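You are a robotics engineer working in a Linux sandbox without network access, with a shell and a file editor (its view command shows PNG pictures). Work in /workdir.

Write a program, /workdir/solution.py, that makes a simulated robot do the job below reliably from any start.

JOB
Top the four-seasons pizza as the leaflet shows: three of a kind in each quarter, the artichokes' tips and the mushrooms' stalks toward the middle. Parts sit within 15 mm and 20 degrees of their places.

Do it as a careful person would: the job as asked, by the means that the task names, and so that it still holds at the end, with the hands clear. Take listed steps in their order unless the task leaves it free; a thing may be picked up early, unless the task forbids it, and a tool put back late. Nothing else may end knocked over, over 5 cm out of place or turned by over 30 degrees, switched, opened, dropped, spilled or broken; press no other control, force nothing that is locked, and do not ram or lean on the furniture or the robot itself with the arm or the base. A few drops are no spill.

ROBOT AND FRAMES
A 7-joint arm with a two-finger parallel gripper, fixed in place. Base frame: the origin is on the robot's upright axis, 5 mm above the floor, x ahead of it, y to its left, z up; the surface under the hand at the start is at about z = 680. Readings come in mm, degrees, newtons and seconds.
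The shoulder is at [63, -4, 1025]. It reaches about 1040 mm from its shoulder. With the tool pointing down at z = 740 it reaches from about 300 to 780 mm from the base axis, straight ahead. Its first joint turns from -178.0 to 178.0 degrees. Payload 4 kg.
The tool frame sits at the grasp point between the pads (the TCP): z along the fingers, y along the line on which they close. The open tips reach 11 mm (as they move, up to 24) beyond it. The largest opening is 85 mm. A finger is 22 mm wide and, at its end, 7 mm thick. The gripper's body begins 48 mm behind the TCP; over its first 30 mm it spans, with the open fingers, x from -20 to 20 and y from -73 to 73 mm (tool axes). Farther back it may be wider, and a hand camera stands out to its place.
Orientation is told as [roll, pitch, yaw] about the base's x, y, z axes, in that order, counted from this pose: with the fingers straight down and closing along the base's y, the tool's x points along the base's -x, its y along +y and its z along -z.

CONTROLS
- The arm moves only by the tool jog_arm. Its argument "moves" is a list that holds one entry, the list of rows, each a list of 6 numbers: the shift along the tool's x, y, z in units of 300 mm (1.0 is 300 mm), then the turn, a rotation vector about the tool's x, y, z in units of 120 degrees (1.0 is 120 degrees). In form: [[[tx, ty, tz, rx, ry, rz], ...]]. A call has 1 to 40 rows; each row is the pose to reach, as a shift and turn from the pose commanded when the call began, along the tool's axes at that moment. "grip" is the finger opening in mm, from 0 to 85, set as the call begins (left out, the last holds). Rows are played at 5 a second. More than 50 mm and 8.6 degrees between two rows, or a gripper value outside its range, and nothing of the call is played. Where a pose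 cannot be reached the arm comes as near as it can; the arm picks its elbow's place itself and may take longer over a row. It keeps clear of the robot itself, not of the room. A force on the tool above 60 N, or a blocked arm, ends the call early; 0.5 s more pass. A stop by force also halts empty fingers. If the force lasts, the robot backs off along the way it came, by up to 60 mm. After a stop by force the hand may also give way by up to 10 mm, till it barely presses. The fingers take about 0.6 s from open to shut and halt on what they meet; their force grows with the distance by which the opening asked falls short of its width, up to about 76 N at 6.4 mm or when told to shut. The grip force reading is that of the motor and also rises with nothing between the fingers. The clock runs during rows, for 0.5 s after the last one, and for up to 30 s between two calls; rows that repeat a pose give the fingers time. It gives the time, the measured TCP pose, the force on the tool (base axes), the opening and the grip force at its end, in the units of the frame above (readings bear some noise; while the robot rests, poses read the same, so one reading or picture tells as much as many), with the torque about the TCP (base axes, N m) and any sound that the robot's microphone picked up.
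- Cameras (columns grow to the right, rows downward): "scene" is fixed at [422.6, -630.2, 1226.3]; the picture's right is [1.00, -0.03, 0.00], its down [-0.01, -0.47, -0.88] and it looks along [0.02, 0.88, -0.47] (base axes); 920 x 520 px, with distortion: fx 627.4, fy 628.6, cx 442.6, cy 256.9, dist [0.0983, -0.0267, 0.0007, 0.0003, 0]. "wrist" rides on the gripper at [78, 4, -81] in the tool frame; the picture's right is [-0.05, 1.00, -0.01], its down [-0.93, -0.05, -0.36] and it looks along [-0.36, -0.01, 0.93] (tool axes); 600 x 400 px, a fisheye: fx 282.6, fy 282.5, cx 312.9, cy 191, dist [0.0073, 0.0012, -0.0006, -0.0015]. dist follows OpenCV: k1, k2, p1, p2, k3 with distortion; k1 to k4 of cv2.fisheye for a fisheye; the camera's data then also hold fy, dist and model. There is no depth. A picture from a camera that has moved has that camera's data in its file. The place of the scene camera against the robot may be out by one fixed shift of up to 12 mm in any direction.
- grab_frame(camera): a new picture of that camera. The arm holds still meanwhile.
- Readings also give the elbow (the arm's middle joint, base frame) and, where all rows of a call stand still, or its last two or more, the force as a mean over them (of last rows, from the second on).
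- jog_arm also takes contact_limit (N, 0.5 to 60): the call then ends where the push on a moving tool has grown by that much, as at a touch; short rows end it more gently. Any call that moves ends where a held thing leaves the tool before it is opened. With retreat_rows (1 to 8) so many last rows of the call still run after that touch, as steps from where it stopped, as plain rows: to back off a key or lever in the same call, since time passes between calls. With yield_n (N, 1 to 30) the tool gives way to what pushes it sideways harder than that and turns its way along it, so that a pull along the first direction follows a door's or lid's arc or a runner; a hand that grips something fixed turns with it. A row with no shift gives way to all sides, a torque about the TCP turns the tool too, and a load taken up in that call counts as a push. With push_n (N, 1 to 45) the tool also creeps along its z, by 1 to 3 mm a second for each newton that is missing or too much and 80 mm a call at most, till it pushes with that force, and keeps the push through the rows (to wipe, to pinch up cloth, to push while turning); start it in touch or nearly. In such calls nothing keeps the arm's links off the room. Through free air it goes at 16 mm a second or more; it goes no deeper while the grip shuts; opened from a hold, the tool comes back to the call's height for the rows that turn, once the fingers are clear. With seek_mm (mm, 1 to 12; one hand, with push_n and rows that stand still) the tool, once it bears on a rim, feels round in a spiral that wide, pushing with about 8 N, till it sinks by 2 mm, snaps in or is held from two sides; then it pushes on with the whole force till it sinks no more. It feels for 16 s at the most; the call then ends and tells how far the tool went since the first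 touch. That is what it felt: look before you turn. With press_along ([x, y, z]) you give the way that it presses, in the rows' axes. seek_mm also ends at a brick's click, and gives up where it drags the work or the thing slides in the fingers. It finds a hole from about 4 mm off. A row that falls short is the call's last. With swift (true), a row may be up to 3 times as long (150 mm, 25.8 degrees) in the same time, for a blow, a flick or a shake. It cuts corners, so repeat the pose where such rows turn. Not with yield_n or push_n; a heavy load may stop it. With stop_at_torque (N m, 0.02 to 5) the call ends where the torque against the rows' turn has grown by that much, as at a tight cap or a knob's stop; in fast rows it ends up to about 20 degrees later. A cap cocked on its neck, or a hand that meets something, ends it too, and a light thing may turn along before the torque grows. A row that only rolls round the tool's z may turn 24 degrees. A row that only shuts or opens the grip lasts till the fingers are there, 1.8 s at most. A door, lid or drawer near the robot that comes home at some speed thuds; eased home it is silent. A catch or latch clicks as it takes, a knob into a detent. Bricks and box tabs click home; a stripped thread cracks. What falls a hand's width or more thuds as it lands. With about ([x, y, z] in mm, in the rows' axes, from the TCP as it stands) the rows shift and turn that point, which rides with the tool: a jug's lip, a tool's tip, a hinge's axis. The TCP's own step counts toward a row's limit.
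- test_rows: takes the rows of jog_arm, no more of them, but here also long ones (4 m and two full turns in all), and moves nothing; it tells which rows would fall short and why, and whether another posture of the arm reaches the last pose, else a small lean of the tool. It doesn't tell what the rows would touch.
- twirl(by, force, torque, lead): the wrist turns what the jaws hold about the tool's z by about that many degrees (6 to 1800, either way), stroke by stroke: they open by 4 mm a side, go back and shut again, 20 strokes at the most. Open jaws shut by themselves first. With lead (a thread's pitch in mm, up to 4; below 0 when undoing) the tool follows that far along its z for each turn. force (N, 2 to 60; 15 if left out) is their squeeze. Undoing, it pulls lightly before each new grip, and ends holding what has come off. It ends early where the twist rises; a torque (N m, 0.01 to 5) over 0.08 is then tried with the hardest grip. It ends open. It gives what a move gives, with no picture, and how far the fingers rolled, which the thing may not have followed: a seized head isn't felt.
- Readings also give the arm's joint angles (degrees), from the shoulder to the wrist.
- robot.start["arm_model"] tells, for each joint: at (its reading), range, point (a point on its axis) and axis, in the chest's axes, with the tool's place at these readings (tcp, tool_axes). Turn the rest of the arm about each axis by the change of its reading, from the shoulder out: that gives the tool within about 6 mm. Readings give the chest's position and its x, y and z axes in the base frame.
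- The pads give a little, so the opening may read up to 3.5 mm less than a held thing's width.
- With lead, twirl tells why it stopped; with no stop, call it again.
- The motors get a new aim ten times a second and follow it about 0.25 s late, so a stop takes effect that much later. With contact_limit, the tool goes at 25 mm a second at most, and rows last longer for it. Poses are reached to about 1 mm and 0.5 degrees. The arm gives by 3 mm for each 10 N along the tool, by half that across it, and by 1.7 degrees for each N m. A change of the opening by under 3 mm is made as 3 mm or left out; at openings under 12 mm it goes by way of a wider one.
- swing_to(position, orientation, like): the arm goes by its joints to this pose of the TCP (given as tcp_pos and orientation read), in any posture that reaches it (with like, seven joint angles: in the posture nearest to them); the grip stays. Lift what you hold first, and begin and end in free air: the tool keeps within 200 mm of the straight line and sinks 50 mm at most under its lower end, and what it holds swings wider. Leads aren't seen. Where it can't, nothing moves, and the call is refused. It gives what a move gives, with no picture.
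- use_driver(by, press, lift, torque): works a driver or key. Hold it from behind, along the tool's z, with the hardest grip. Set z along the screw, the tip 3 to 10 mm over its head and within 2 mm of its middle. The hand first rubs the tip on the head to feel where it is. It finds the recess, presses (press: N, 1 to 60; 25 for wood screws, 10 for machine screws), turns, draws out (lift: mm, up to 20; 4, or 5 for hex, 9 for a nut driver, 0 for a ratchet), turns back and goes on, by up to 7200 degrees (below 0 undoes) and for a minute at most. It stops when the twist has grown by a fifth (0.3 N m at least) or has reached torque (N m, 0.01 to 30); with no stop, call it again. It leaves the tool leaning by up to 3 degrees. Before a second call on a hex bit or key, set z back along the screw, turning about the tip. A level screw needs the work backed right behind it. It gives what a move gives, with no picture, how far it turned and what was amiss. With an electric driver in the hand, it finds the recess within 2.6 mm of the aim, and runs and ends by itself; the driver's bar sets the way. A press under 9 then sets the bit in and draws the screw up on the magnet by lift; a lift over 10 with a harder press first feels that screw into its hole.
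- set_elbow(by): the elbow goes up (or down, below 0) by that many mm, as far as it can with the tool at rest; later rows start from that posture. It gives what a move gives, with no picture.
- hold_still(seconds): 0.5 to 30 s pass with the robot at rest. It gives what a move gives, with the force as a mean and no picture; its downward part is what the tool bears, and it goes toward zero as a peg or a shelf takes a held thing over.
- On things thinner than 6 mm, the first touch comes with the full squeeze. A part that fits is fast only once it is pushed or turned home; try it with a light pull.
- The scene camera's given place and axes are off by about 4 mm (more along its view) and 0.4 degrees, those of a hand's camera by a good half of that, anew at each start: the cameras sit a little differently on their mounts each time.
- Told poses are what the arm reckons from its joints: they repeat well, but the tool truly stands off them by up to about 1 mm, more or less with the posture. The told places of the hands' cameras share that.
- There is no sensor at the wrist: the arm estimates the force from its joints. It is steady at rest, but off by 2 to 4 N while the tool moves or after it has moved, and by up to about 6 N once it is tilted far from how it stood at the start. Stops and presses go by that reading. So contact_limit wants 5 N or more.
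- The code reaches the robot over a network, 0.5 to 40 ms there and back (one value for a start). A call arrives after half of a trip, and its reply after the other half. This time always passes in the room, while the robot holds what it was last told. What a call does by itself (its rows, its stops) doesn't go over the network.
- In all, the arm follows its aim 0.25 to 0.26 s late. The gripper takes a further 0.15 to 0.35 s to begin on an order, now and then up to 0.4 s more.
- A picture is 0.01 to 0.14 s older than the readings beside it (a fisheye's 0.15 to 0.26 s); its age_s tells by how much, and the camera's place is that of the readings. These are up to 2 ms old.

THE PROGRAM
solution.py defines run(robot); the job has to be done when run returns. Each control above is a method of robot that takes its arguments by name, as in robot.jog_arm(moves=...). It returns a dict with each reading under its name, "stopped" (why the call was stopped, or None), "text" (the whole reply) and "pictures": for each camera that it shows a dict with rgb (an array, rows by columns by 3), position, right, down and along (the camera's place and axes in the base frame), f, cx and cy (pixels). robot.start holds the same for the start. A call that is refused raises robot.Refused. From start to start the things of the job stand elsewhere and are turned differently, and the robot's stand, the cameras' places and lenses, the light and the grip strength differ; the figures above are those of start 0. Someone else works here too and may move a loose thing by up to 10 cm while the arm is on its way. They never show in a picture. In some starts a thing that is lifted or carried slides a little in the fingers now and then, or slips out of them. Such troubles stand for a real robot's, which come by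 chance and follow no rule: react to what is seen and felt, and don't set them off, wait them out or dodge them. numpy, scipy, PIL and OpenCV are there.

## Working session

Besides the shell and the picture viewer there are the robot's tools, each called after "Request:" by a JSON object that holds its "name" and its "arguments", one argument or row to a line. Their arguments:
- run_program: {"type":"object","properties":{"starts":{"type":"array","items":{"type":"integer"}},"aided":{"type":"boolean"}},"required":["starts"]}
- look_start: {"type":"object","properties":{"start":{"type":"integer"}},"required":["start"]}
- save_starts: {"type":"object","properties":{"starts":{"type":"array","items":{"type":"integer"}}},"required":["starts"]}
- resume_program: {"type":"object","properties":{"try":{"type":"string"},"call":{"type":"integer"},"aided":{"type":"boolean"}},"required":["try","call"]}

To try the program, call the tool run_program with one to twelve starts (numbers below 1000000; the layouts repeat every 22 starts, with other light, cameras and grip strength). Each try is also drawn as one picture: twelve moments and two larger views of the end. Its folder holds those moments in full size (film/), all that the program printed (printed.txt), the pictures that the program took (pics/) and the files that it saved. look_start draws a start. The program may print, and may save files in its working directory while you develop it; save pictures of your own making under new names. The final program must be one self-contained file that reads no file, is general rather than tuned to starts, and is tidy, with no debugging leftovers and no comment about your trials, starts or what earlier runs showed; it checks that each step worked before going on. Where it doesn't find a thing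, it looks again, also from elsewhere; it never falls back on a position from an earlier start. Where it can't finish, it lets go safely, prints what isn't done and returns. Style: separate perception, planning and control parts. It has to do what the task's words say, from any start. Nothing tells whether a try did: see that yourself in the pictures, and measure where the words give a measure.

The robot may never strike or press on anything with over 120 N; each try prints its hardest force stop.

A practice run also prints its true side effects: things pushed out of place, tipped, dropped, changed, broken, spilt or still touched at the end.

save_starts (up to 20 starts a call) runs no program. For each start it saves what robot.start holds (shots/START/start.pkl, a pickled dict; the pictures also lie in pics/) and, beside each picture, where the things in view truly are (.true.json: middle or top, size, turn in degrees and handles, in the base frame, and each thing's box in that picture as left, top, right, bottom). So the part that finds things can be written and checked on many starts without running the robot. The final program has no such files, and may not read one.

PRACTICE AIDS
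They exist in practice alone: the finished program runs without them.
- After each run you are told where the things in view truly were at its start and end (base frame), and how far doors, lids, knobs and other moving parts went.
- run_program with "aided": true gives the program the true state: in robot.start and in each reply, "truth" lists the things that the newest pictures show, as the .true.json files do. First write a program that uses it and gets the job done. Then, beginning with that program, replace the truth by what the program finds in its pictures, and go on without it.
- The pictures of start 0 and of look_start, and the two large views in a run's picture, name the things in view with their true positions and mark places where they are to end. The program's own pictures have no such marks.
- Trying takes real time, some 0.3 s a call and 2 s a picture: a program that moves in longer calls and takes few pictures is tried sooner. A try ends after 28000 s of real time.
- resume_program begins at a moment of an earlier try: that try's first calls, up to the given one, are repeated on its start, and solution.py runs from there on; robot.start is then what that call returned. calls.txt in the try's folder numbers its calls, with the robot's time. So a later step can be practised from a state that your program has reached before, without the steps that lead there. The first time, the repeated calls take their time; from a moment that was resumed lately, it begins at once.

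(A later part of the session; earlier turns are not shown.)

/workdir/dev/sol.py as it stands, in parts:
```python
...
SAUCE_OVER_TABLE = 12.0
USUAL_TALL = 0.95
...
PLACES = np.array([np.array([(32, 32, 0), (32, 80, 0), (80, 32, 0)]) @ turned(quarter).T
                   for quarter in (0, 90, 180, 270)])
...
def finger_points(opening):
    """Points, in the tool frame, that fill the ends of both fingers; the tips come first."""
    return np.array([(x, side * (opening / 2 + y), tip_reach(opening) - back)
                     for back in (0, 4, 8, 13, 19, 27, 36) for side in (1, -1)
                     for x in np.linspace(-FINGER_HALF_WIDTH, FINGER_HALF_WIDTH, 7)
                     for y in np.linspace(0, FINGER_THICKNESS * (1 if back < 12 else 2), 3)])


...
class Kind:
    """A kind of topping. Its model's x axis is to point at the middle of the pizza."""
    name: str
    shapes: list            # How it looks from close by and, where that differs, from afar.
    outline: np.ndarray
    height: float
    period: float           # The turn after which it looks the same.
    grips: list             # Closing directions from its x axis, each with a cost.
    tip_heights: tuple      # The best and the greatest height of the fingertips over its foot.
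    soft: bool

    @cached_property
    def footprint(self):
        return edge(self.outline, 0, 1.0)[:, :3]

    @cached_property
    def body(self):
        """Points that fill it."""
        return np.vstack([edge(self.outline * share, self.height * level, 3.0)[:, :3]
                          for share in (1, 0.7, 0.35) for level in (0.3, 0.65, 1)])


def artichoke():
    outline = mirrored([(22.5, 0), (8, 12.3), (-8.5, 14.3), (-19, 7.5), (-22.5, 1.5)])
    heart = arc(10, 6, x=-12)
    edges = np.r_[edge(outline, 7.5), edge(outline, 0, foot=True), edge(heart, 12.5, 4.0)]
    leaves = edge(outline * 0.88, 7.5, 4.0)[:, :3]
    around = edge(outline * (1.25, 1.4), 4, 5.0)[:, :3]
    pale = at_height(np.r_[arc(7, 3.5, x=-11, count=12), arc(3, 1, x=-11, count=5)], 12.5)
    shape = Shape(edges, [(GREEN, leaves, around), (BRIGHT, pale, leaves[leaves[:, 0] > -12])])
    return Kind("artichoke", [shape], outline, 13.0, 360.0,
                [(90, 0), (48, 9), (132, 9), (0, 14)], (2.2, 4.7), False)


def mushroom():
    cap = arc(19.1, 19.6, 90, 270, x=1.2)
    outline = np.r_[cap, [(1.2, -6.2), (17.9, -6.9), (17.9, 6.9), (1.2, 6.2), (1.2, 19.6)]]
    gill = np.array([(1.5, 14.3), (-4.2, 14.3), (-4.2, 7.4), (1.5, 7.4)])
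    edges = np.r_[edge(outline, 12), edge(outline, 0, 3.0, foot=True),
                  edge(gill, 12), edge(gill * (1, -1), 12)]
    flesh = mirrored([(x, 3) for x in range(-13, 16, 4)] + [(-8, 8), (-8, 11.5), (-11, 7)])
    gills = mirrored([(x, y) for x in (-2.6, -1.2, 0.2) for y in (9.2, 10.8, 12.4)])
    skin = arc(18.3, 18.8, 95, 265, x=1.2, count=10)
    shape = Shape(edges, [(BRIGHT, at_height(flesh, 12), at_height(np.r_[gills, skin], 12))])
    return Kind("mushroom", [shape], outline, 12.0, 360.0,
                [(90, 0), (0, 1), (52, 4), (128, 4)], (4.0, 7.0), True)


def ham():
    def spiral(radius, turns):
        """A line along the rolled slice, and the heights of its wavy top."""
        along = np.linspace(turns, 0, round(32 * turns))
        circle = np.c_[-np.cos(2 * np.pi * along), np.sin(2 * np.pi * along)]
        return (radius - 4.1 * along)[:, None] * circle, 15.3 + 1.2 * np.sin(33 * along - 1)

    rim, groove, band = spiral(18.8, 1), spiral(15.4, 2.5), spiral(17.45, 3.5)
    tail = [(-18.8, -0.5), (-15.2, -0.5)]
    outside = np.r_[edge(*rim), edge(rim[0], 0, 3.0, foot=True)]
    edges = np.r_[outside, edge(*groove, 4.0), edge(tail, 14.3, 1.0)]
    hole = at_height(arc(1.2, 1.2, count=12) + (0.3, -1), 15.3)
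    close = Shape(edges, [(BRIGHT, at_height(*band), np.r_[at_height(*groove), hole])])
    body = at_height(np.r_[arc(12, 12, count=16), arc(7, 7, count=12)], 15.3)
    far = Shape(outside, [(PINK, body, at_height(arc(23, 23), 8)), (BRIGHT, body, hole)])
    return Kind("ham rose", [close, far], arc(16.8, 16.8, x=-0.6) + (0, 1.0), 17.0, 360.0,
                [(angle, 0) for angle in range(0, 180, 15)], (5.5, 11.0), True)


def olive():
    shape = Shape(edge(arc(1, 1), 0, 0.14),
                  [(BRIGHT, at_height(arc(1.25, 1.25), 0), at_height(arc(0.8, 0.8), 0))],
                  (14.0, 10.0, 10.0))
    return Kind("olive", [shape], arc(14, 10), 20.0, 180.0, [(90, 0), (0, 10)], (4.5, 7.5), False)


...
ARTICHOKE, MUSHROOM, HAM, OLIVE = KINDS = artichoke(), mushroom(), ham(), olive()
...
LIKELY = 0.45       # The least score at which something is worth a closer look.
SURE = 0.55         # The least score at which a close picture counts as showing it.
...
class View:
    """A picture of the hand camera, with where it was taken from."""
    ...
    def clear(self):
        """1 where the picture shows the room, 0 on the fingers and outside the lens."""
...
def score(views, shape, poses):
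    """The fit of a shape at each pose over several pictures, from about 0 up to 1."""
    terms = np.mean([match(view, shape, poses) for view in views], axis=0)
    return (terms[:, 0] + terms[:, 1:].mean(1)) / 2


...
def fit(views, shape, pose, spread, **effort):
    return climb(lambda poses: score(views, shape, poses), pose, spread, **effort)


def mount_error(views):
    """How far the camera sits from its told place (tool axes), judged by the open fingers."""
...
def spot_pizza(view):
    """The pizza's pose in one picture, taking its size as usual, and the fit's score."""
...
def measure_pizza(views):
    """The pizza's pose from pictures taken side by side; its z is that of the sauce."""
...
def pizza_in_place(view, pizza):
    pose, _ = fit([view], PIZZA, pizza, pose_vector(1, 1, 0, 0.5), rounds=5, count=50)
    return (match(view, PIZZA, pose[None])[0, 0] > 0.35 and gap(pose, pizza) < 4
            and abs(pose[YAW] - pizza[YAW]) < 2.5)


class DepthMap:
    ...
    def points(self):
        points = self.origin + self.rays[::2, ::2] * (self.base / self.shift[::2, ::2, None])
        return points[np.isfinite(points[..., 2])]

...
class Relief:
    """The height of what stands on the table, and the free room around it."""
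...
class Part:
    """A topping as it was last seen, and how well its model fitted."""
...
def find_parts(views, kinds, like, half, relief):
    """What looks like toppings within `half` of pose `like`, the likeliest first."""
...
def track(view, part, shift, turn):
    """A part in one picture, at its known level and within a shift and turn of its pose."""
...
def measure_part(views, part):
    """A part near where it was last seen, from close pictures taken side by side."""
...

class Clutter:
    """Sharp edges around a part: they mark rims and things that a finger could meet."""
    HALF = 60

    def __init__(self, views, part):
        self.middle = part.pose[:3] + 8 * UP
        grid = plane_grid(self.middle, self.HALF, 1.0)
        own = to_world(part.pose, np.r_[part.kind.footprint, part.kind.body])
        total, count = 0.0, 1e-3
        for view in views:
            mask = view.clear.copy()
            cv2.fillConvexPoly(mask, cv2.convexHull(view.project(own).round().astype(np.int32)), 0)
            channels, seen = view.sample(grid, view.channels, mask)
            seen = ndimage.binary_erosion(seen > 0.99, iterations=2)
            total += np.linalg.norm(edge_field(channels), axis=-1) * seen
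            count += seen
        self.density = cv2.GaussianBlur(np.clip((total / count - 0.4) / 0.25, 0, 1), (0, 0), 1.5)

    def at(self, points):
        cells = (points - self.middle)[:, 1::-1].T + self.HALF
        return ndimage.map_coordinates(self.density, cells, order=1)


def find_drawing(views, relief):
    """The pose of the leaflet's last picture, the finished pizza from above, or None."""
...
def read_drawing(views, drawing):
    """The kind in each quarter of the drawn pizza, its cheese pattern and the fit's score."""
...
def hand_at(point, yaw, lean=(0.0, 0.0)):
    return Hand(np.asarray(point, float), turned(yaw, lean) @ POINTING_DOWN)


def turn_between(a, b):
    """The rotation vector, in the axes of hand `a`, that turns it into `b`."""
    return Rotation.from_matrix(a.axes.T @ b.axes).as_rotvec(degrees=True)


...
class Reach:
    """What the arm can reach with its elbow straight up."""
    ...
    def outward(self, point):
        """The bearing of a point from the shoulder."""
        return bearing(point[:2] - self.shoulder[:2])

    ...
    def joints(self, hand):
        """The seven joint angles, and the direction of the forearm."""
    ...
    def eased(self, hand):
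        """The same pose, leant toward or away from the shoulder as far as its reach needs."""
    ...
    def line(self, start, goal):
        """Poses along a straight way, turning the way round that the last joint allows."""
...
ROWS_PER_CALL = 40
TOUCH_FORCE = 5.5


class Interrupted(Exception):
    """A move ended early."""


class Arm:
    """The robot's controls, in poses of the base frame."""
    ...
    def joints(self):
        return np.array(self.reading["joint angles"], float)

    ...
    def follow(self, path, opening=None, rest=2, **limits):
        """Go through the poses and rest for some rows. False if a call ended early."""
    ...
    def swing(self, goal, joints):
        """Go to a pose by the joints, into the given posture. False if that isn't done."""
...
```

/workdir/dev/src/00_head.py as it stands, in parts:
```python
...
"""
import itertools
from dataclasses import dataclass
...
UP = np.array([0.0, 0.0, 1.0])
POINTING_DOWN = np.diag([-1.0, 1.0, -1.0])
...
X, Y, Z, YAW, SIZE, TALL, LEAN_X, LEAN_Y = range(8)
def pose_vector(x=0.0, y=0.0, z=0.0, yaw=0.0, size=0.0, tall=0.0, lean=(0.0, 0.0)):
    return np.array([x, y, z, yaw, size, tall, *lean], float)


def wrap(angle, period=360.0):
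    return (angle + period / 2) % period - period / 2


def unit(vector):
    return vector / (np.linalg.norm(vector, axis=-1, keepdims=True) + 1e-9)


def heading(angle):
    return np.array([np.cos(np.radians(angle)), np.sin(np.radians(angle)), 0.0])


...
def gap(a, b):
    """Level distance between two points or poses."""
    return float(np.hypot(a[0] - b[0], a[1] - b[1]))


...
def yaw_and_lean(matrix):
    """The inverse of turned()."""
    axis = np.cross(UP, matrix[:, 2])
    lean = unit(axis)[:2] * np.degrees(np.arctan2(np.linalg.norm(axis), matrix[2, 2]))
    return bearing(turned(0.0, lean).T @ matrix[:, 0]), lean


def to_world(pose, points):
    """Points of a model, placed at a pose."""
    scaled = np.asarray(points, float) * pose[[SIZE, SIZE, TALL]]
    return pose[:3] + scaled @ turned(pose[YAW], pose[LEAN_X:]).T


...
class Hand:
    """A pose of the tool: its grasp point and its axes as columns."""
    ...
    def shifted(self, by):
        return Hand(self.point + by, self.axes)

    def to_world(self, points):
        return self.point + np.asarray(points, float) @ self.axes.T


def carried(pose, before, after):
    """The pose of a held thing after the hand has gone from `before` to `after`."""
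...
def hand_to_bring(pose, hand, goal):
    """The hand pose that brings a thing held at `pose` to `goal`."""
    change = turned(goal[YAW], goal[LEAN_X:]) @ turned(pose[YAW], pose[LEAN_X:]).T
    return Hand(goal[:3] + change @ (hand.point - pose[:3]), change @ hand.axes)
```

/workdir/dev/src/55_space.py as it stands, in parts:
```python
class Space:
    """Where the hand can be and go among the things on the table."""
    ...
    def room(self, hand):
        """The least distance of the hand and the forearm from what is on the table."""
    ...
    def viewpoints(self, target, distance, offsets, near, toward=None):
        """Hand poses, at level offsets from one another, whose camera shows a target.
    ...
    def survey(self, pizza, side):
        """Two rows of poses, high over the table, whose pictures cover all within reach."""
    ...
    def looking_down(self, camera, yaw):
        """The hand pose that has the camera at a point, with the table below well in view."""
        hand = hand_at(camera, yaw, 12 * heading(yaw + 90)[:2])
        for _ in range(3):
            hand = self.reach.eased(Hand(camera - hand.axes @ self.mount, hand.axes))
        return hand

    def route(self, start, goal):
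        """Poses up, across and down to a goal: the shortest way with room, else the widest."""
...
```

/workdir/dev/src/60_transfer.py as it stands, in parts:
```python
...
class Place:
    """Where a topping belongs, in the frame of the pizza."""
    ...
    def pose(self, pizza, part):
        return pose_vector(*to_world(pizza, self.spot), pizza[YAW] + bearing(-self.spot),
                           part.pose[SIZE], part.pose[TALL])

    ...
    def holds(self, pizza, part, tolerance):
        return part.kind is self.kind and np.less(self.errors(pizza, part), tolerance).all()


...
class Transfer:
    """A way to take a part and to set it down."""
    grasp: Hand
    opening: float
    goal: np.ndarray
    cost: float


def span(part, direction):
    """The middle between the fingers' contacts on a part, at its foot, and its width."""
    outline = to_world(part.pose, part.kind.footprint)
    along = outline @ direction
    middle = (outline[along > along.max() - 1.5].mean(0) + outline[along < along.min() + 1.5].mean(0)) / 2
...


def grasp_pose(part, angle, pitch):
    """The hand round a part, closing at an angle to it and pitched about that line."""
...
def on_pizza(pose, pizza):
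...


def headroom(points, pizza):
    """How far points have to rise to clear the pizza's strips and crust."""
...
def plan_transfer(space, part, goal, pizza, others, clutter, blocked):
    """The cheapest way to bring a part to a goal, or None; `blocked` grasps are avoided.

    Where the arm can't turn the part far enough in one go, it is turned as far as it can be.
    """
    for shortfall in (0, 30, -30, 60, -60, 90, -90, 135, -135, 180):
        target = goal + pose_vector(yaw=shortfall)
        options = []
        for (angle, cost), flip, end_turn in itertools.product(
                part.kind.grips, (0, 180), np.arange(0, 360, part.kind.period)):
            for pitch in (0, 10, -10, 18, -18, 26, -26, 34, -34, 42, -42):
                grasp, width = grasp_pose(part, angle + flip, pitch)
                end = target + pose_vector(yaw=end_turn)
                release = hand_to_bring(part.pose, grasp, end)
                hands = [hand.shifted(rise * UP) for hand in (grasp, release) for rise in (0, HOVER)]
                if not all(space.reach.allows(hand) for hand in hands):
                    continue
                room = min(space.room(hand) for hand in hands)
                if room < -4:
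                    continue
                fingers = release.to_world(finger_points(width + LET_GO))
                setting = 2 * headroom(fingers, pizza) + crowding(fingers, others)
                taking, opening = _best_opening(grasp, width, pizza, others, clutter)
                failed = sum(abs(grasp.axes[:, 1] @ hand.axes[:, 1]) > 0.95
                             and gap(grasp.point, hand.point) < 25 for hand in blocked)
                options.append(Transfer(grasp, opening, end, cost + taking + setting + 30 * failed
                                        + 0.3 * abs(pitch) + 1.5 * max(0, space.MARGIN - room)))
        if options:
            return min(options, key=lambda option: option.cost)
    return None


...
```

```bash
cd /workdir && cat > dev/src/80_cook.py <<'E'
class Mishap(Exception):
    """A step didn't work out; the part has to be looked at again."""


class Unfinished(Exception):
    """The job can't go on."""


class Cook:
    """The job from start to end, and what is known about the table."""
    ATTEMPTS = 9
    NEAT = (6.0, 10.0)      # A part that sits worse than this (mm, degrees) is set again.
    FAIR = (11.0, 16.0)     # This will do in the last check, or if it can't be set better.
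    PAIR = [(0, -40), (0, 40)]
    SQUARE = [(-45, -55), (-45, 55), (65, 55), (65, -55)]

    def __init__(self, robot):
        self.arm = Arm(robot)
        self.first_view = View(robot.start["pictures"]["wrist"], self.arm.hand, self.arm.opening)
        self.reach = Reach(robot.start)
        self.space = Space(self.reach, self.first_view)
        self.side = 1 if self.arm.joints[6] > 0 else -1
        self.pizza = None
        self.places, self.parts, self.doubts = [], [], []
        self.holding = False

    def top_pizza(self):
        self.find_pizza()
        views = self.survey_table()
        self.remeasure_pizza()
        self.read_leaflet(views)
        for tolerance in (self.NEAT, self.FAIR, self.FAIR):
            for place in self.places:
                self.fill(place, tolerance)
            self.inspect()
            if not self.empty_places():
                return

    def empty_places(self):
        return [place for place in self.places if not self.filled(place, self.FAIR)]

    def filled(self, place, tolerance):
        return any(place.holds(self.pizza, part, tolerance) for part in self.parts)

    # Moving

    def move(self, path, opening=None):
        if path is None:
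            raise Mishap("there is no free way")
        if not self.arm.follow(path, opening):
            raise Mishap("a move ended early")

    def travel(self, goal, opening=None):
        self.move(self.space.route(self.arm.commanded, goal), opening)

    def lower(self, goal):
        """Go down to a pose, slowly at the end, and stop at a touch. Gives the height left."""
        for limit in (TOUCH_FORCE, TOUCH_FORCE + 3):
            height = self.arm.commanded.point[Z] - goal.point[Z]
            rises = [height] + [rise for rise in (9, 6, 4, 2.5, 1.2, 0) if rise < height]
            if self.arm.follow([goal.shifted(rise * UP) for rise in rises], contact_limit=limit):
                return 0.0
            left = self.arm.hand.point[Z] - goal.point[Z]
            self.move([self.arm.commanded.shifted(1.5 * UP)])
            if left < HOVER - 7:
                break
        return left + 1.5

    def rise(self):
        start = self.arm.commanded
        self.move([self.reach.eased(start.shifted(rise * UP)) for rise in (3, 9, 18, HOVER + 4)])

    def let_go(self, squeeze=4.0):
        self.arm.follow([], self.arm.opening + squeeze + LET_GO, rest=4)
        self.holding = False

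    def withdraw(self):
        """Put down what is held, where the hand is, and lift the hand clear."""
        if self.holding:
            hand = self.arm.commanded
            self.lower(Hand(np.r_[hand.point[:2], self.space.relief.table + 26], hand.axes))
            self.let_go()
        if self.space.relief and self.arm.hand.point[Z] < self.pizza[Z] + 100:
            self.rise()

    # Looking

    def look_from(self, hands):
        views = []
        for hand in hands:
            self.travel(hand)
            views.append(self.arm.look())
        return views

    def look_at(self, target, distance, offsets, toward=None):
        for stretch in (1.0, 1.25, 1.6):
            hands = self.space.viewpoints(target, distance * stretch, offsets, self.arm.hand, toward)
            if hands:
                return self.look_from(hands)
        raise Mishap("there is no room to look")

    def swing_to(self, goal):
        """Rise to a pose's height and go there, with the elbow up."""
        hand = self.arm.commanded
        self.move([self.reach.eased(hand.shifted(UP * max(0, goal.point[Z] - hand.point[Z])))])
        if not self.arm.swing(goal, self.reach.joints(goal)[0]):
            self.move(self.reach.line(self.arm.commanded, goal))

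    def find_pizza(self):
        view = self.first_view
        for direction in (0, 45, -45, None):
            pizza, rating = spot_pizza(view)
            if rating > SURE:
                out = self.reach.outward(pizza)
                hands = [self.space.looking_down(pizza[:3] + SURVEY_HEIGHT * UP + aside * self.side
                                                 * heading(out + 90), out - 90 * self.side)
                         for aside in (-15, 95)]
                self.swing_to(hands[0])
                views = [self.arm.look()] + self.look_from(hands[1:])
                error = mount_error(views)
                self.arm.mount_error += error
                for view in views:
                    view.position += view.hand.axes @ error
                self.pizza, rating = measure_pizza(views)
                if rating > SURE:
                    return
            if direction is not None:
                camera = 520 * heading(direction) + (self.first_view.position[Z] + 100) * UP
                self.swing_to(self.space.looking_down(camera, direction - 90 * self.side))
                view = self.arm.look()
        raise Unfinished("the pizza wasn't found")

    def remeasure_pizza(self):
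        """Measure the pizza from close by, keeping its quarters as they were counted."""
        for distance in (270, 400):
            views = self.look_at(self.pizza, distance, self.PAIR)
            pizza, rating = measure_pizza(views)
            if rating > LIKELY and abs(pizza[Z] - self.pizza[Z]) < 12:
                pizza[YAW] = self.pizza[YAW] + wrap(pizza[YAW] - self.pizza[YAW], 90)
                self.pizza = pizza
                return views
        raise Unfinished("the pizza is lost from sight")

    def survey_table(self):
        """Map the tall things on the table and find the toppings that aren't known."""
        rows = [self.look_from(row) for row in self.space.survey(self.pizza, self.side)]
        pairs = [pair for row in rows for pair in zip(row, row[1:])]
        self.space.relief = Relief(pairs, self.pizza, self.pizza[Z] - SAUCE_OVER_TABLE)
        views = [view for row in rows for view in row]
        self.add_parts(views, self.pizza, 720)
        return views

    def add_parts(self, views, middle, half):
        """Take the likeliest new toppings in the pictures till three of each kind are known."""
        def short(kind):
            return sum(part.kind is kind for part in self.parts) < len(PLACES[0])

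        def doubted(part):
            return sum(old.kind is part.kind and gap(old.pose, part.pose) < 12 for old in self.doubts)

        like = pose_vector(*middle[:2], self.pizza[Z] - 7, 0, self.pizza[SIZE], USUAL_TALL)
        found = find_parts(views, list(filter(short, KINDS)), like, half, self.space.relief)
        for part in sorted(found, key=lambda part: 0.15 * doubted(part) - part.score):
            if short(part.kind) and doubted(part) < 2 and all(gap(part.pose, known.pose) > 14
                                                              for known in self.parts):
                self.parts.append(part)

    def search_for(self, part):
        """Look round the spot where a part no longer is."""
        self.parts.remove(part)
        spot = np.r_[part.pose[:2], self.pizza[Z]]
        self.add_parts(self.look_at(spot, 270, self.SQUARE), spot, 190)

    def read_leaflet(self, views):
        drawing = find_drawing(views, self.space.relief)
        if drawing is None:
            self.side = -self.side
            drawing = find_drawing(self.survey_table(), self.space.relief)
        if drawing is None:
            raise Unfinished("the leaflet wasn't found")
        front = heading(drawing[YAW] - 90)
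        for distance, steepness in ((190, 1.5), (260, 1.2)):
            close = self.look_at(drawing, distance, [(0, 0), (10, 10)], unit(front + steepness * UP))
            quarters, pattern, rating = read_drawing(close, drawing)
            if rating > SURE:
                self.pizza[YAW] = drawing[YAW] + wrap(self.pizza[YAW] - drawing[YAW], 90)
                self.places = [Place(kind, spot) for kind in KINDS for spot in PLACES[quarters.index(kind)]]
                return
        raise Unfinished("the leaflet couldn't be read")

    def examine(self, part):
        """Measure a part from close by, and give the pictures."""
        views = self.look_at(part.pose, 185, self.PAIR)
        seen = measure_part(views, part)
        if seen.score < SURE or not -8 < seen.pose[Z] - self.space.relief.table < 40:
            self.doubts.append(part)
            self.search_for(part)
            raise Mishap("it wasn't where it had been seen")
        part.pose, part.score = seen.pose, seen.score
        return views

    def confirm(self, part, shift, turn):
        """See that a part lies about where it should, between the open fingers."""
        seen = track(self.arm.look(), part, shift, turn)
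        if seen.score < SURE:
            raise Mishap("it wasn't between the fingers")
        part.pose = seen.pose

    def inspect(self):
        """Measure the pizza and all that lies on it anew."""
        before = self.pizza
        views = self.remeasure_pizza()
        lost = []
        for part in [part for part in self.parts if on_pizza(part.pose, before)]:
            part.pose = carried(part.pose, *(hand_at(pose[:3], pose[YAW]) for pose in (before, self.pizza)))
            seen = max((track(view, part, 6, 15) for view in views), key=lambda found: found.score)
            if seen.score < LIKELY:
                lost.append(part)
            elif gap(seen.pose, part.pose) > 3 or part.kind is not HAM:
                part.pose = seen.pose
        for part in lost:
            with contextlib.suppress(Mishap):
                self.examine(part)

    # Handling

    def fill(self, place, tolerance):
        blocked, settings = [], 0
        for _ in range(self.ATTEMPTS):
            if self.filled(place, tolerance if settings < 3 else self.FAIR):
                return
            try:
                part = self.choose(place)
                if part is None:
                    return
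                views = self.examine(part)
                if place.holds(self.pizza, part, tolerance):
                    return
                others = [other for other in self.parts if other is not part]
                transfer = plan_transfer(self.space, part, place.pose(self.pizza, part), self.pizza,
                                         others, Clutter(views, part), blocked)
                if transfer is None:
                    part.score -= 1
                    raise Mishap("it is out of reach")
                self.take(part, transfer, blocked)
                self.set_down(part, place, transfer.extra_turn)
                settings += 1
            except Mishap as mishap:
                print(f"{place.kind.name}: {mishap}")
                self.withdraw()

    def choose(self, place):
        """The part for a place: one astray on the pizza first, else the one seen best."""
        def spare():
            return [part for part in self.parts if part.kind is place.kind
                    and not any(other.holds(self.pizza, part, self.FAIR)
                                for other in self.places if other is not place)]

        if not spare():
            self.side = -self.side
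            self.survey_table()
        return max(spare(), key=lambda part: on_pizza(part.pose, self.pizza) + part.score, default=None)

    def take(self, part, transfer, blocked):
        grasp, _ = grasp_pose(part, transfer.angle, transfer.pitch)
        self.travel(grasp.shifted(HOVER * UP), transfer.opening)
        self.confirm(part, 4.5, 0)
        grasp, _ = grasp_pose(part, transfer.angle, transfer.pitch)
        if self.lower(grasp) > np.ptp(part.kind.tip_heights):
            blocked.append(grasp)
            raise Mishap("a finger met something beside it")
        self.confirm(part, 3, 0)

        closing = self.arm.hand.axes[:, 1]
        middle, width = span(part, closing)
        for opening in (width - part.kind.squeeze, width - part.kind.squeeze - 3):
            self.arm.follow([], opening, rest=4)
            if self.arm.grip_force > HOLDING_FORCE:
                self.holding = True
                part.pose[:3] += closing * ((self.arm.hand.point - middle) @ closing)
                return
        self.arm.follow([], transfer.opening, rest=4)
        raise Mishap("the fingers closed on nothing")

    def carry(self, part, goal):
        """Carry a part to over a goal, and see how it then lies in the fingers."""
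        before = self.arm.hand
        over = hand_to_bring(part.pose, before, goal).shifted(HOVER * UP)
        path = self.space.route(self.arm.commanded, self.reach.eased(over))
        if path is None:
            raise Mishap("there is no free way")
        arrived = self.arm.follow(path)
        part.pose = carried(part.pose, before, self.arm.hand)
        view = self.arm.look()
        seen = pose_in_hand(view, part)
        if self.arm.grip_force < HOLDING_FORCE / 2 and (seen.score < SURE or not arrived):
            self.holding = False
            self.search_for(part)
            raise Mishap("it slipped out of the fingers")
        if seen.score > SURE:
            part.pose = seen.pose
        return view if arrived else None

    def set_down(self, part, place, extra_turn):
        for _ in range(3):
            goal = place.pose(self.pizza, part) + pose_vector(yaw=extra_turn)
            view = self.carry(part, goal)
            if view is not None and pizza_in_place(view, self.pizza):
                break
            if view is not None:
                before = self.arm.hand
                self.parts.remove(part)
                try:
                    self.inspect()
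                finally:
                    part.pose = carried(part.pose, before, self.arm.hand)
                    self.parts.append(part)
        else:
            raise Mishap("its place wasn't reached")

        before = self.arm.hand
        release = hand_to_bring(part.pose, before, goal)
        fingers = release.to_world(finger_points(self.arm.opening + part.kind.squeeze + LET_GO))
        self.lower(release.shifted(max(0.8, headroom(fingers, self.pizza)) * UP))
        part.pose = carried(part.pose, before, self.arm.hand)
        part.pose[Z] = self.pizza[Z]
        self.let_go(part.kind.squeeze)
        self.rise()
        try:
            self.confirm(part, 9, 15)
        except Mishap:
            self.examine(part)


def run(robot):
    cook = Cook(robot)
    try:
        cook.top_pizza()
    except (Mishap, Unfinished, robot.Refused) as trouble:
        print(f"Stopped: {trouble}.")
        with contextlib.suppress(Mishap, robot.Refused):
            cook.withdraw()
    missing = [place.kind.name for place in cook.empty_places()]
    if not cook.places:
        print("Not done: no topping is on the pizza.")
    elif missing:
        print("Not done: these places are empty or off: " + ", ".join(missing) + ".")
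    else:
        print("All twelve toppings are in their places.")
E
python - <<'E'
p='dev/src/60_transfer.py';s=open(p).read()
s=s.replace('''    grasp: Hand
    opening: float
    goal: np.ndarray
''','''    angle: float
    pitch: float
    opening: float
    extra_turn: float       # By how much it is set down turned from its goal.
''').replace("        target = goal + pose_vector(yaw=shortfall)\n","").replace('''end_turn in itertools.product(
                part.kind.grips, (0, 180), np.arange(0, 360, part.kind.period)):''','''extra_turn in itertools.product(
                part.kind.grips, (0, 180), shortfall + np.arange(0, 360, part.kind.period)):''').replace('''                end = target + pose_vector(yaw=end_turn)
                release = hand_to_bring(part.pose, grasp, end)
''','''                release = hand_to_bring(part.pose, grasp, goal + pose_vector(yaw=extra_turn))
''').replace('''                options.append(Transfer(grasp, opening, end, cost + taking + setting + 30 * failed
                                        + 0.3 * abs(pitch) + 1.5 * max(0, space.MARGIN - room)))
''','''                total = (cost + taking + setting + 30 * failed + 0.3 * abs(pitch)
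                         + 1.5 * max(0, space.MARGIN - room))
                options.append(Transfer(angle + flip, pitch, opening, extra_turn, total))
                if room > space.MARGIN:
                    break
''')
open(p,'w').write(s)
p='dev/src/10_models.py';s=open(p).read()
s=s.replace('    soft: bool\n','    squeeze: float          # By how much the fingers close beyond its width.\n').replace('(2.2, 4.7), False','(2.2, 4.7), 2.0').replace('(4.0, 7.0), True','(4.0, 7.0), 4.0').replace('(5.5, 11.0), True','(5.5, 11.0), 3.2').replace('(4.5, 7.5), False','(4.5, 7.5), 2.0')
open(p,'w').write(s)
p='dev/src/70_arm.py';s=open(p).read()
s=s.replace('''TOUCH_FORCE = 5.5


class Interrupted(Exception):
    """A move ended early."""
''','''TOUCH_FORCE = 6.0
HOLDING_FORCE = 1.5
''')
open(p,'w').write(s)
p='dev/src/00_head.py';s=open(p).read()
s=s.replace('import itertools','import contextlib\nimport itertools')
open(p,'w').write(s)
p='dev/src/40_parts.py';s=open(p).read()
s=s.replace('class Clutter:','''def pose_in_hand(view, part):
    """A held part in one picture; it has slid down or tipped only if that fits much better."""
    level = track(view, part, 7.5, 15)
    across, closing, _ = view.hand.axes.T
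    slid = Part(part.kind, *fit([view], part.kind.shapes[0], level.pose, [
        pose_vector(*across), pose_vector(*closing / 2), pose_vector(yaw=3),
        pose_vector(*4 * unit(level.pose[:3] - view.position)), pose_vector(lean=8 * closing[:2])],
        rounds=12))
    return slid if slid.score > level.score + 0.05 else level


class Clutter:''')
open(p,'w').write(s)
E
cat > dev/hook_log.py <<'E'


# ---- dev hook ----
_run=run
def run(robot):
    import pickle,time,traceback,builtins
    G=globals();log=open('log.txt','w',buffering=1);ev=open('ev.pkl','wb');S=dict(n=0,truth=[],depth=0,cook=None);t0=time.time()
    NM={'artichoke':'artichoke quarter','mushroom':'mushroom slice'}
    def L(*a): builtins.print(*a,file=log)
    def R(x,d=1): return np.round(np.asarray(x,float),d).tolist()
    def plain(x):
        if isinstance(x,View):return ('view',getattr(x,'id',-1))
        if isinstance(x,Part):return ('part',x.kind.name,x.pose.copy(),x.score)
        if isinstance(x,Hand):return ('hand',x.point,x.axes)
        if isinstance(x,Kind):return ('kind',x.name)
        if isinstance(x,Transfer):return dict(x.__dict__)
        if isinstance(x,(list,tuple)):return [plain(y) for y in x]
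        if isinstance(x,np.ndarray):return x.copy()
        return x if isinstance(x,(int,float,str,np.floating)) else None
    def true_of(p):
        T=[t for t in S['truth'] if t['name']==NM.get(p.kind.name,p.kind.name) and 'centre' in t]
        if not T:return ''
        t=min(T,key=lambda t:gap(t['centre'],p.pose))
        return f" err {R(p.pose[:2]-t['centre'][:2])} z{p.pose[2]-t['foot_top_z'][0]:.1f} yaw{wrap(p.pose[3]-t['yaw'],p.kind.period):.0f} tilt{t['tilt']}"
    def show(x):
        if isinstance(x,Part):return f"{x.kind.name[:4]} {R(x.pose[:4])} {R(x.pose[4:],2)} s{x.score:.2f}"+true_of(x)
        if isinstance(x,Transfer):return str(R(list(x.__dict__.values())))
        if isinstance(x,(list,tuple)):return '; '.join(show(y) for y in x[:16])
        if isinstance(x,np.ndarray):return str(R(x,2)) if x.size<10 else ''
        if isinstance(x,Kind):return x.name
        return str(x)[:40]
    def spy(name):
        f=G[name]
        def g(*a,**k):
            A=plain(a);S['depth']+=1;t=time.process_time()
            try:r=f(*a,**k)
            finally:S['depth']-=1
            if not S['depth']:L(f"  {name}[{S['n']}] {time.process_time()-t:.1f}s",show(r));pickle.dump((name,A,plain(r)),ev)
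            return r
        G[name]=g
    for n in 'track measure_part pose_in_hand plan_transfer measure_pizza pizza_in_place find_parts find_drawing read_drawing mount_error quarter_turn'.split():
        if n in G:spy(n)
    def look(self):
        r=self.robot.grab_frame(camera='wrist');v=View(r['pictures']['wrist'],self.hand,self.opening,self.mount_error)
        S['n']+=1;v.id=S['n'];T=r.get('truth') or [];S['truth']=T['things'] if isinstance(T,dict) else T
        pickle.dump(('look',v.id,{**{k:v.__dict__[k] for k in('opening','position','axes','focal','centre','lens')},'png':cv2.imencode('.png',v.rgb)[1],'hand':(v.hand.point,v.hand.axes),'truth':S['truth']}),ev);ev.flush()
        return v
    Arm.look=look
    _arr=Arm._arrived
    def arr(self,reading,goal):
        r=_arr(self,reading,goal);y,l=yaw_and_lean(self.hand.axes@POINTING_DOWN)
        L(f"    t{reading['time']:.0f}/{time.time()-t0:.0f} at {R(self.hand.point)} y{y:.0f} l{np.hypot(*l):.0f} off {np.linalg.norm(self.hand.point-goal.point):.1f} {np.linalg.norm(turn_between(self.hand,goal)):.1f} w{self.asked_opening:.1f}/{self.opening} g{self.grip_force} F{reading['contact_force']} j{[int(j) for j in self.joints]}",'STOP '+str(reading['stopped'])[:150] if reading['stopped'] else '',reading.get('sound') or '')
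        return r
    Arm._arrived=arr
    _rel=Relief.__init__
    def rel(self,*a):_rel(self,*a);pickle.dump(('relief',{**self.__dict__,'points':self.points[::8].astype(np.float32),'room':self.room.astype(np.float16)},None),ev)
    Relief.__init__=rel
    _fill=Cook.fill
    def fill(self,place,*a):
        S['cook']=self
        if not self.filled(place,self.FAIR):L('FILL',place.kind.name,R(place.spot[:2]))
        return _fill(self,place,*a)
    Cook.fill=fill
    G['print']=lambda *a:(builtins.print(*a),L('PRINT',*a))
    try:_run(robot)
    except Exception:L(traceback.format_exc());builtins.print(traceback.format_exc()[-600:])
    c=S['cook']
    if c:pickle.dump(('end',[c.pizza,plain(c.parts)],S['truth']),ev)
    ev.close();L('END',round(time.time()-t0))
E
bash dev/build.sh dev/hook_log.py; python -c "import solution" && python -m pyflakes dev/sol.py 2>&1 | head; grep -n "truth" runs/006_start0/solution.py | head -3; df -h /workdir | tail -1
```

```text
python3.13: No module named pyflakes
38:    T=robot.start['truth']
43:        T=a.pic()['truth']
/dev/vda        252G  2.3G   79G   3% /
```

Request:
{"name": "run_program", "arguments": {
  "starts": [0,8],
  "aided": true
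}}

```text
start 0: the program ran to its end; ended at 570 s after 379 calls; force stops 0; side effects: none; picture: runs/009_start0/film.png
truly, at the start (base frame, mm): artichoke quarter middle [165.0, 658.0, 686.0], turned -177.0 degrees; artichoke quarter middle [777.0, 239.0, 686.0], turned 173.0 degrees; artichoke quarter middle [454.0, 690.0, 686.0], turned 10.0 degrees; mushroom slice middle [546.0, 87.0, 690.0], turned -70.0 degrees; mushroom slice middle [345.0, 620.0, 690.0], turned 133.0 degrees; mushroom slice middle [217.0, 414.0, 686.0], turned -35.0 degrees; ham rose middle [499.0, 590.0, 688.0], turned 61.0 degrees; ham rose middle [590.0, 131.0, 692.0], turned -80.0 degrees; ham rose middle [263.0, 618.0, 692.0], turned -31.0 degrees; olive middle [626.0, -107.0, 689.0], turned 114.0 degrees; olive middle [838.0, 166.0, 689.0], turned -148.0 degrees; olive middle [496.0, -20.0, 689.0], turned 141.0 degrees; pizza base middle [486.0, 320.0, 692.0], turned -90.0 degrees; pizza tin middle [486.0, 320.0, 687.0], turned -90.0 degrees; artichoke dish middle [362.0, 491.0, 687.0], turned -55.0 degrees; mushroom dish middle [605.0, 134.0, 687.0], turned -53.0 degrees
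truly, at the end (base frame, mm): artichoke quarter middle [513.0, 294.0, 697.0], turned 132.0 degrees; artichoke quarter middle [513.0, 253.0, 697.0], turned 112.0 degrees; artichoke quarter middle [556.0, 293.0, 697.0], turned 158.0 degrees; mushroom slice middle [559.0, 349.0, 697.0], turned -157.0 degrees; mushroom slice middle [516.0, 394.0, 697.0], turned -110.0 degrees; mushroom slice middle [517.0, 350.0, 697.0], turned -133.0 degrees; ham rose middle [458.0, 383.0, 699.0], turned -71.0 degrees; ham rose middle [416.0, 349.0, 699.0], turned -25.0 degrees; ham rose middle [458.0, 349.0, 699.0], turned -48.0 degrees; olive middle [458.0, 292.0, 700.0], turned 45.0 degrees; olive middle [456.0, 249.0, 700.0], turned 70.0 degrees; olive middle [417.0, 292.0, 700.0], turned -157.0 degrees; pizza base middle [486.0, 321.0, 692.0], turned -90.0 degrees; pizza tin middle [486.0, 320.0, 687.0], turned -90.0 degrees; mushroom dish middle [605.0, 134.0, 687.0], turned -53.0 degrees; artichoke dish middle [362.0, 491.0, 687.0], turned -55.0 degrees
artichoke: the fingers closed on nothing
artichoke: it wasn't where it had been seen
artichoke: it wasn't between the fingers
artichoke: it wasn't between the fingers
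All twelve toppings are in their places.

start 8: the program ran to its end; ended at 1444 s after 1118 calls; force stops 0; side effects: qs olive0 broken; picture: runs/009_start8/film.png
truly, at the start (base frame, mm): artichoke quarter middle [358.0, 474.0, 696.0], turned 98.0 degrees; artichoke quarter middle [503.0, 573.0, 692.0], turned -123.0 degrees; artichoke quarter middle [406.0, 528.0, 696.0], turned -104.0 degrees; mushroom slice middle [483.0, 8.0, 692.0], turned -136.0 degrees; mushroom slice middle [694.0, 140.0, 696.0], turned 146.0 degrees; mushroom slice middle [772.0, 202.0, 692.0], turned 95.0 degrees; ham rose middle [167.0, 639.0, 694.0], turned -7.0 degrees; ham rose middle [380.0, 629.0, 698.0], turned -153.0 degrees; ham rose middle [845.0, 148.0, 694.0], turned 17.0 degrees; olive middle [103.0, 598.0, 696.0], turned 12.0 degrees; olive middle [697.0, -141.0, 696.0], turned -51.0 degrees; olive middle [895.0, 24.0, 696.0], turned -84.0 degrees; pizza base middle [515.0, 293.0, 699.0], turned -21.0 degrees; pizza tin middle [515.0, 293.0, 694.0], turned -21.0 degrees; mushroom dish middle [646.0, 98.0, 692.0], turned -57.0 degrees; artichoke dish middle [377.0, 473.0, 692.0], turned -46.0 degrees
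truly, at the end (base frame, mm): artichoke quarter middle [566.0, 348.0, 704.0], turned -133.0 degrees; artichoke quarter middle [550.0, 308.0, 704.0], turned -154.0 degrees; artichoke quarter middle [593.0, 294.0, 704.0], turned 176.0 degrees; mushroom slice middle [497.0, 331.0, 704.0], turned -65.0 degrees; mushroom slice middle [513.0, 366.0, 704.0], turned -90.0 degrees; mushroom slice middle [455.0, 346.0, 704.0], turned -42.0 degrees; ham rose middle [474.0, 275.0, 706.0], turned 24.0 degrees; ham rose middle [460.0, 235.0, 706.0], turned 45.0 degrees; ham rose middle [845.0, 148.0, 694.0], turned 17.0 degrees; olive middle [451.0, 302.0, 705.0], turned 23.0 degrees; olive middle [532.0, 254.0, 708.0], turned -65.0 degrees; olive middle [573.0, 239.0, 708.0], turned -45.0 degrees; pizza base middle [515.0, 292.0, 699.0], turned -21.0 degrees; pizza tin middle [515.0, 293.0, 694.0], turned -21.0 degrees; artichoke dish middle [377.0, 473.0, 692.0], turned -46.0 degrees; mushroom dish middle [646.0, 98.0, 692.0], turned -57.0 degrees
ham rose: it wasn't where it had been seen
ham rose: it wasn't where it had been seen
ham rose: it wasn't where it had been seen
ham rose: it wasn't where it had been seen
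olive: the fingers closed on nothing
olive: the fingers closed on nothing
olive: the fingers closed on nothing
olive: it wasn't where it had been seen
olive: a finger met something beside it
olive: it wasn't between the fingers
olive: the fingers closed on nothing
olive: a finger met something beside it
olive: the fingers closed on nothing
ham rose: it wasn't where it had been seen
ham rose: it wasn't where it had been seen
ham rose: it wasn't where it had been seen
olive: a finger met something beside it
olive: the fingers closed on nothing
olive: the fingers closed on nothing
olive: the fingers closed on nothing
olive: it wasn't between the fingers
olive: the fingers closed on nothing
olive: the fingers closed on nothing
olive: it wasn't between the fingers
olive: it wasn't between the fingers
olive: the fingers closed on nothing
olive: a finger met something beside it
olive: it wasn't between the fingers
olive: it wasn't between the fingers
olive: a finger met something beside it
olive: it wasn't between the fingers
olive: the fingers closed on nothing
olive: it wasn't between the fingers
olive: it wasn't between the fingers
Not done: these places are empty or off: ham rose, olive.
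```

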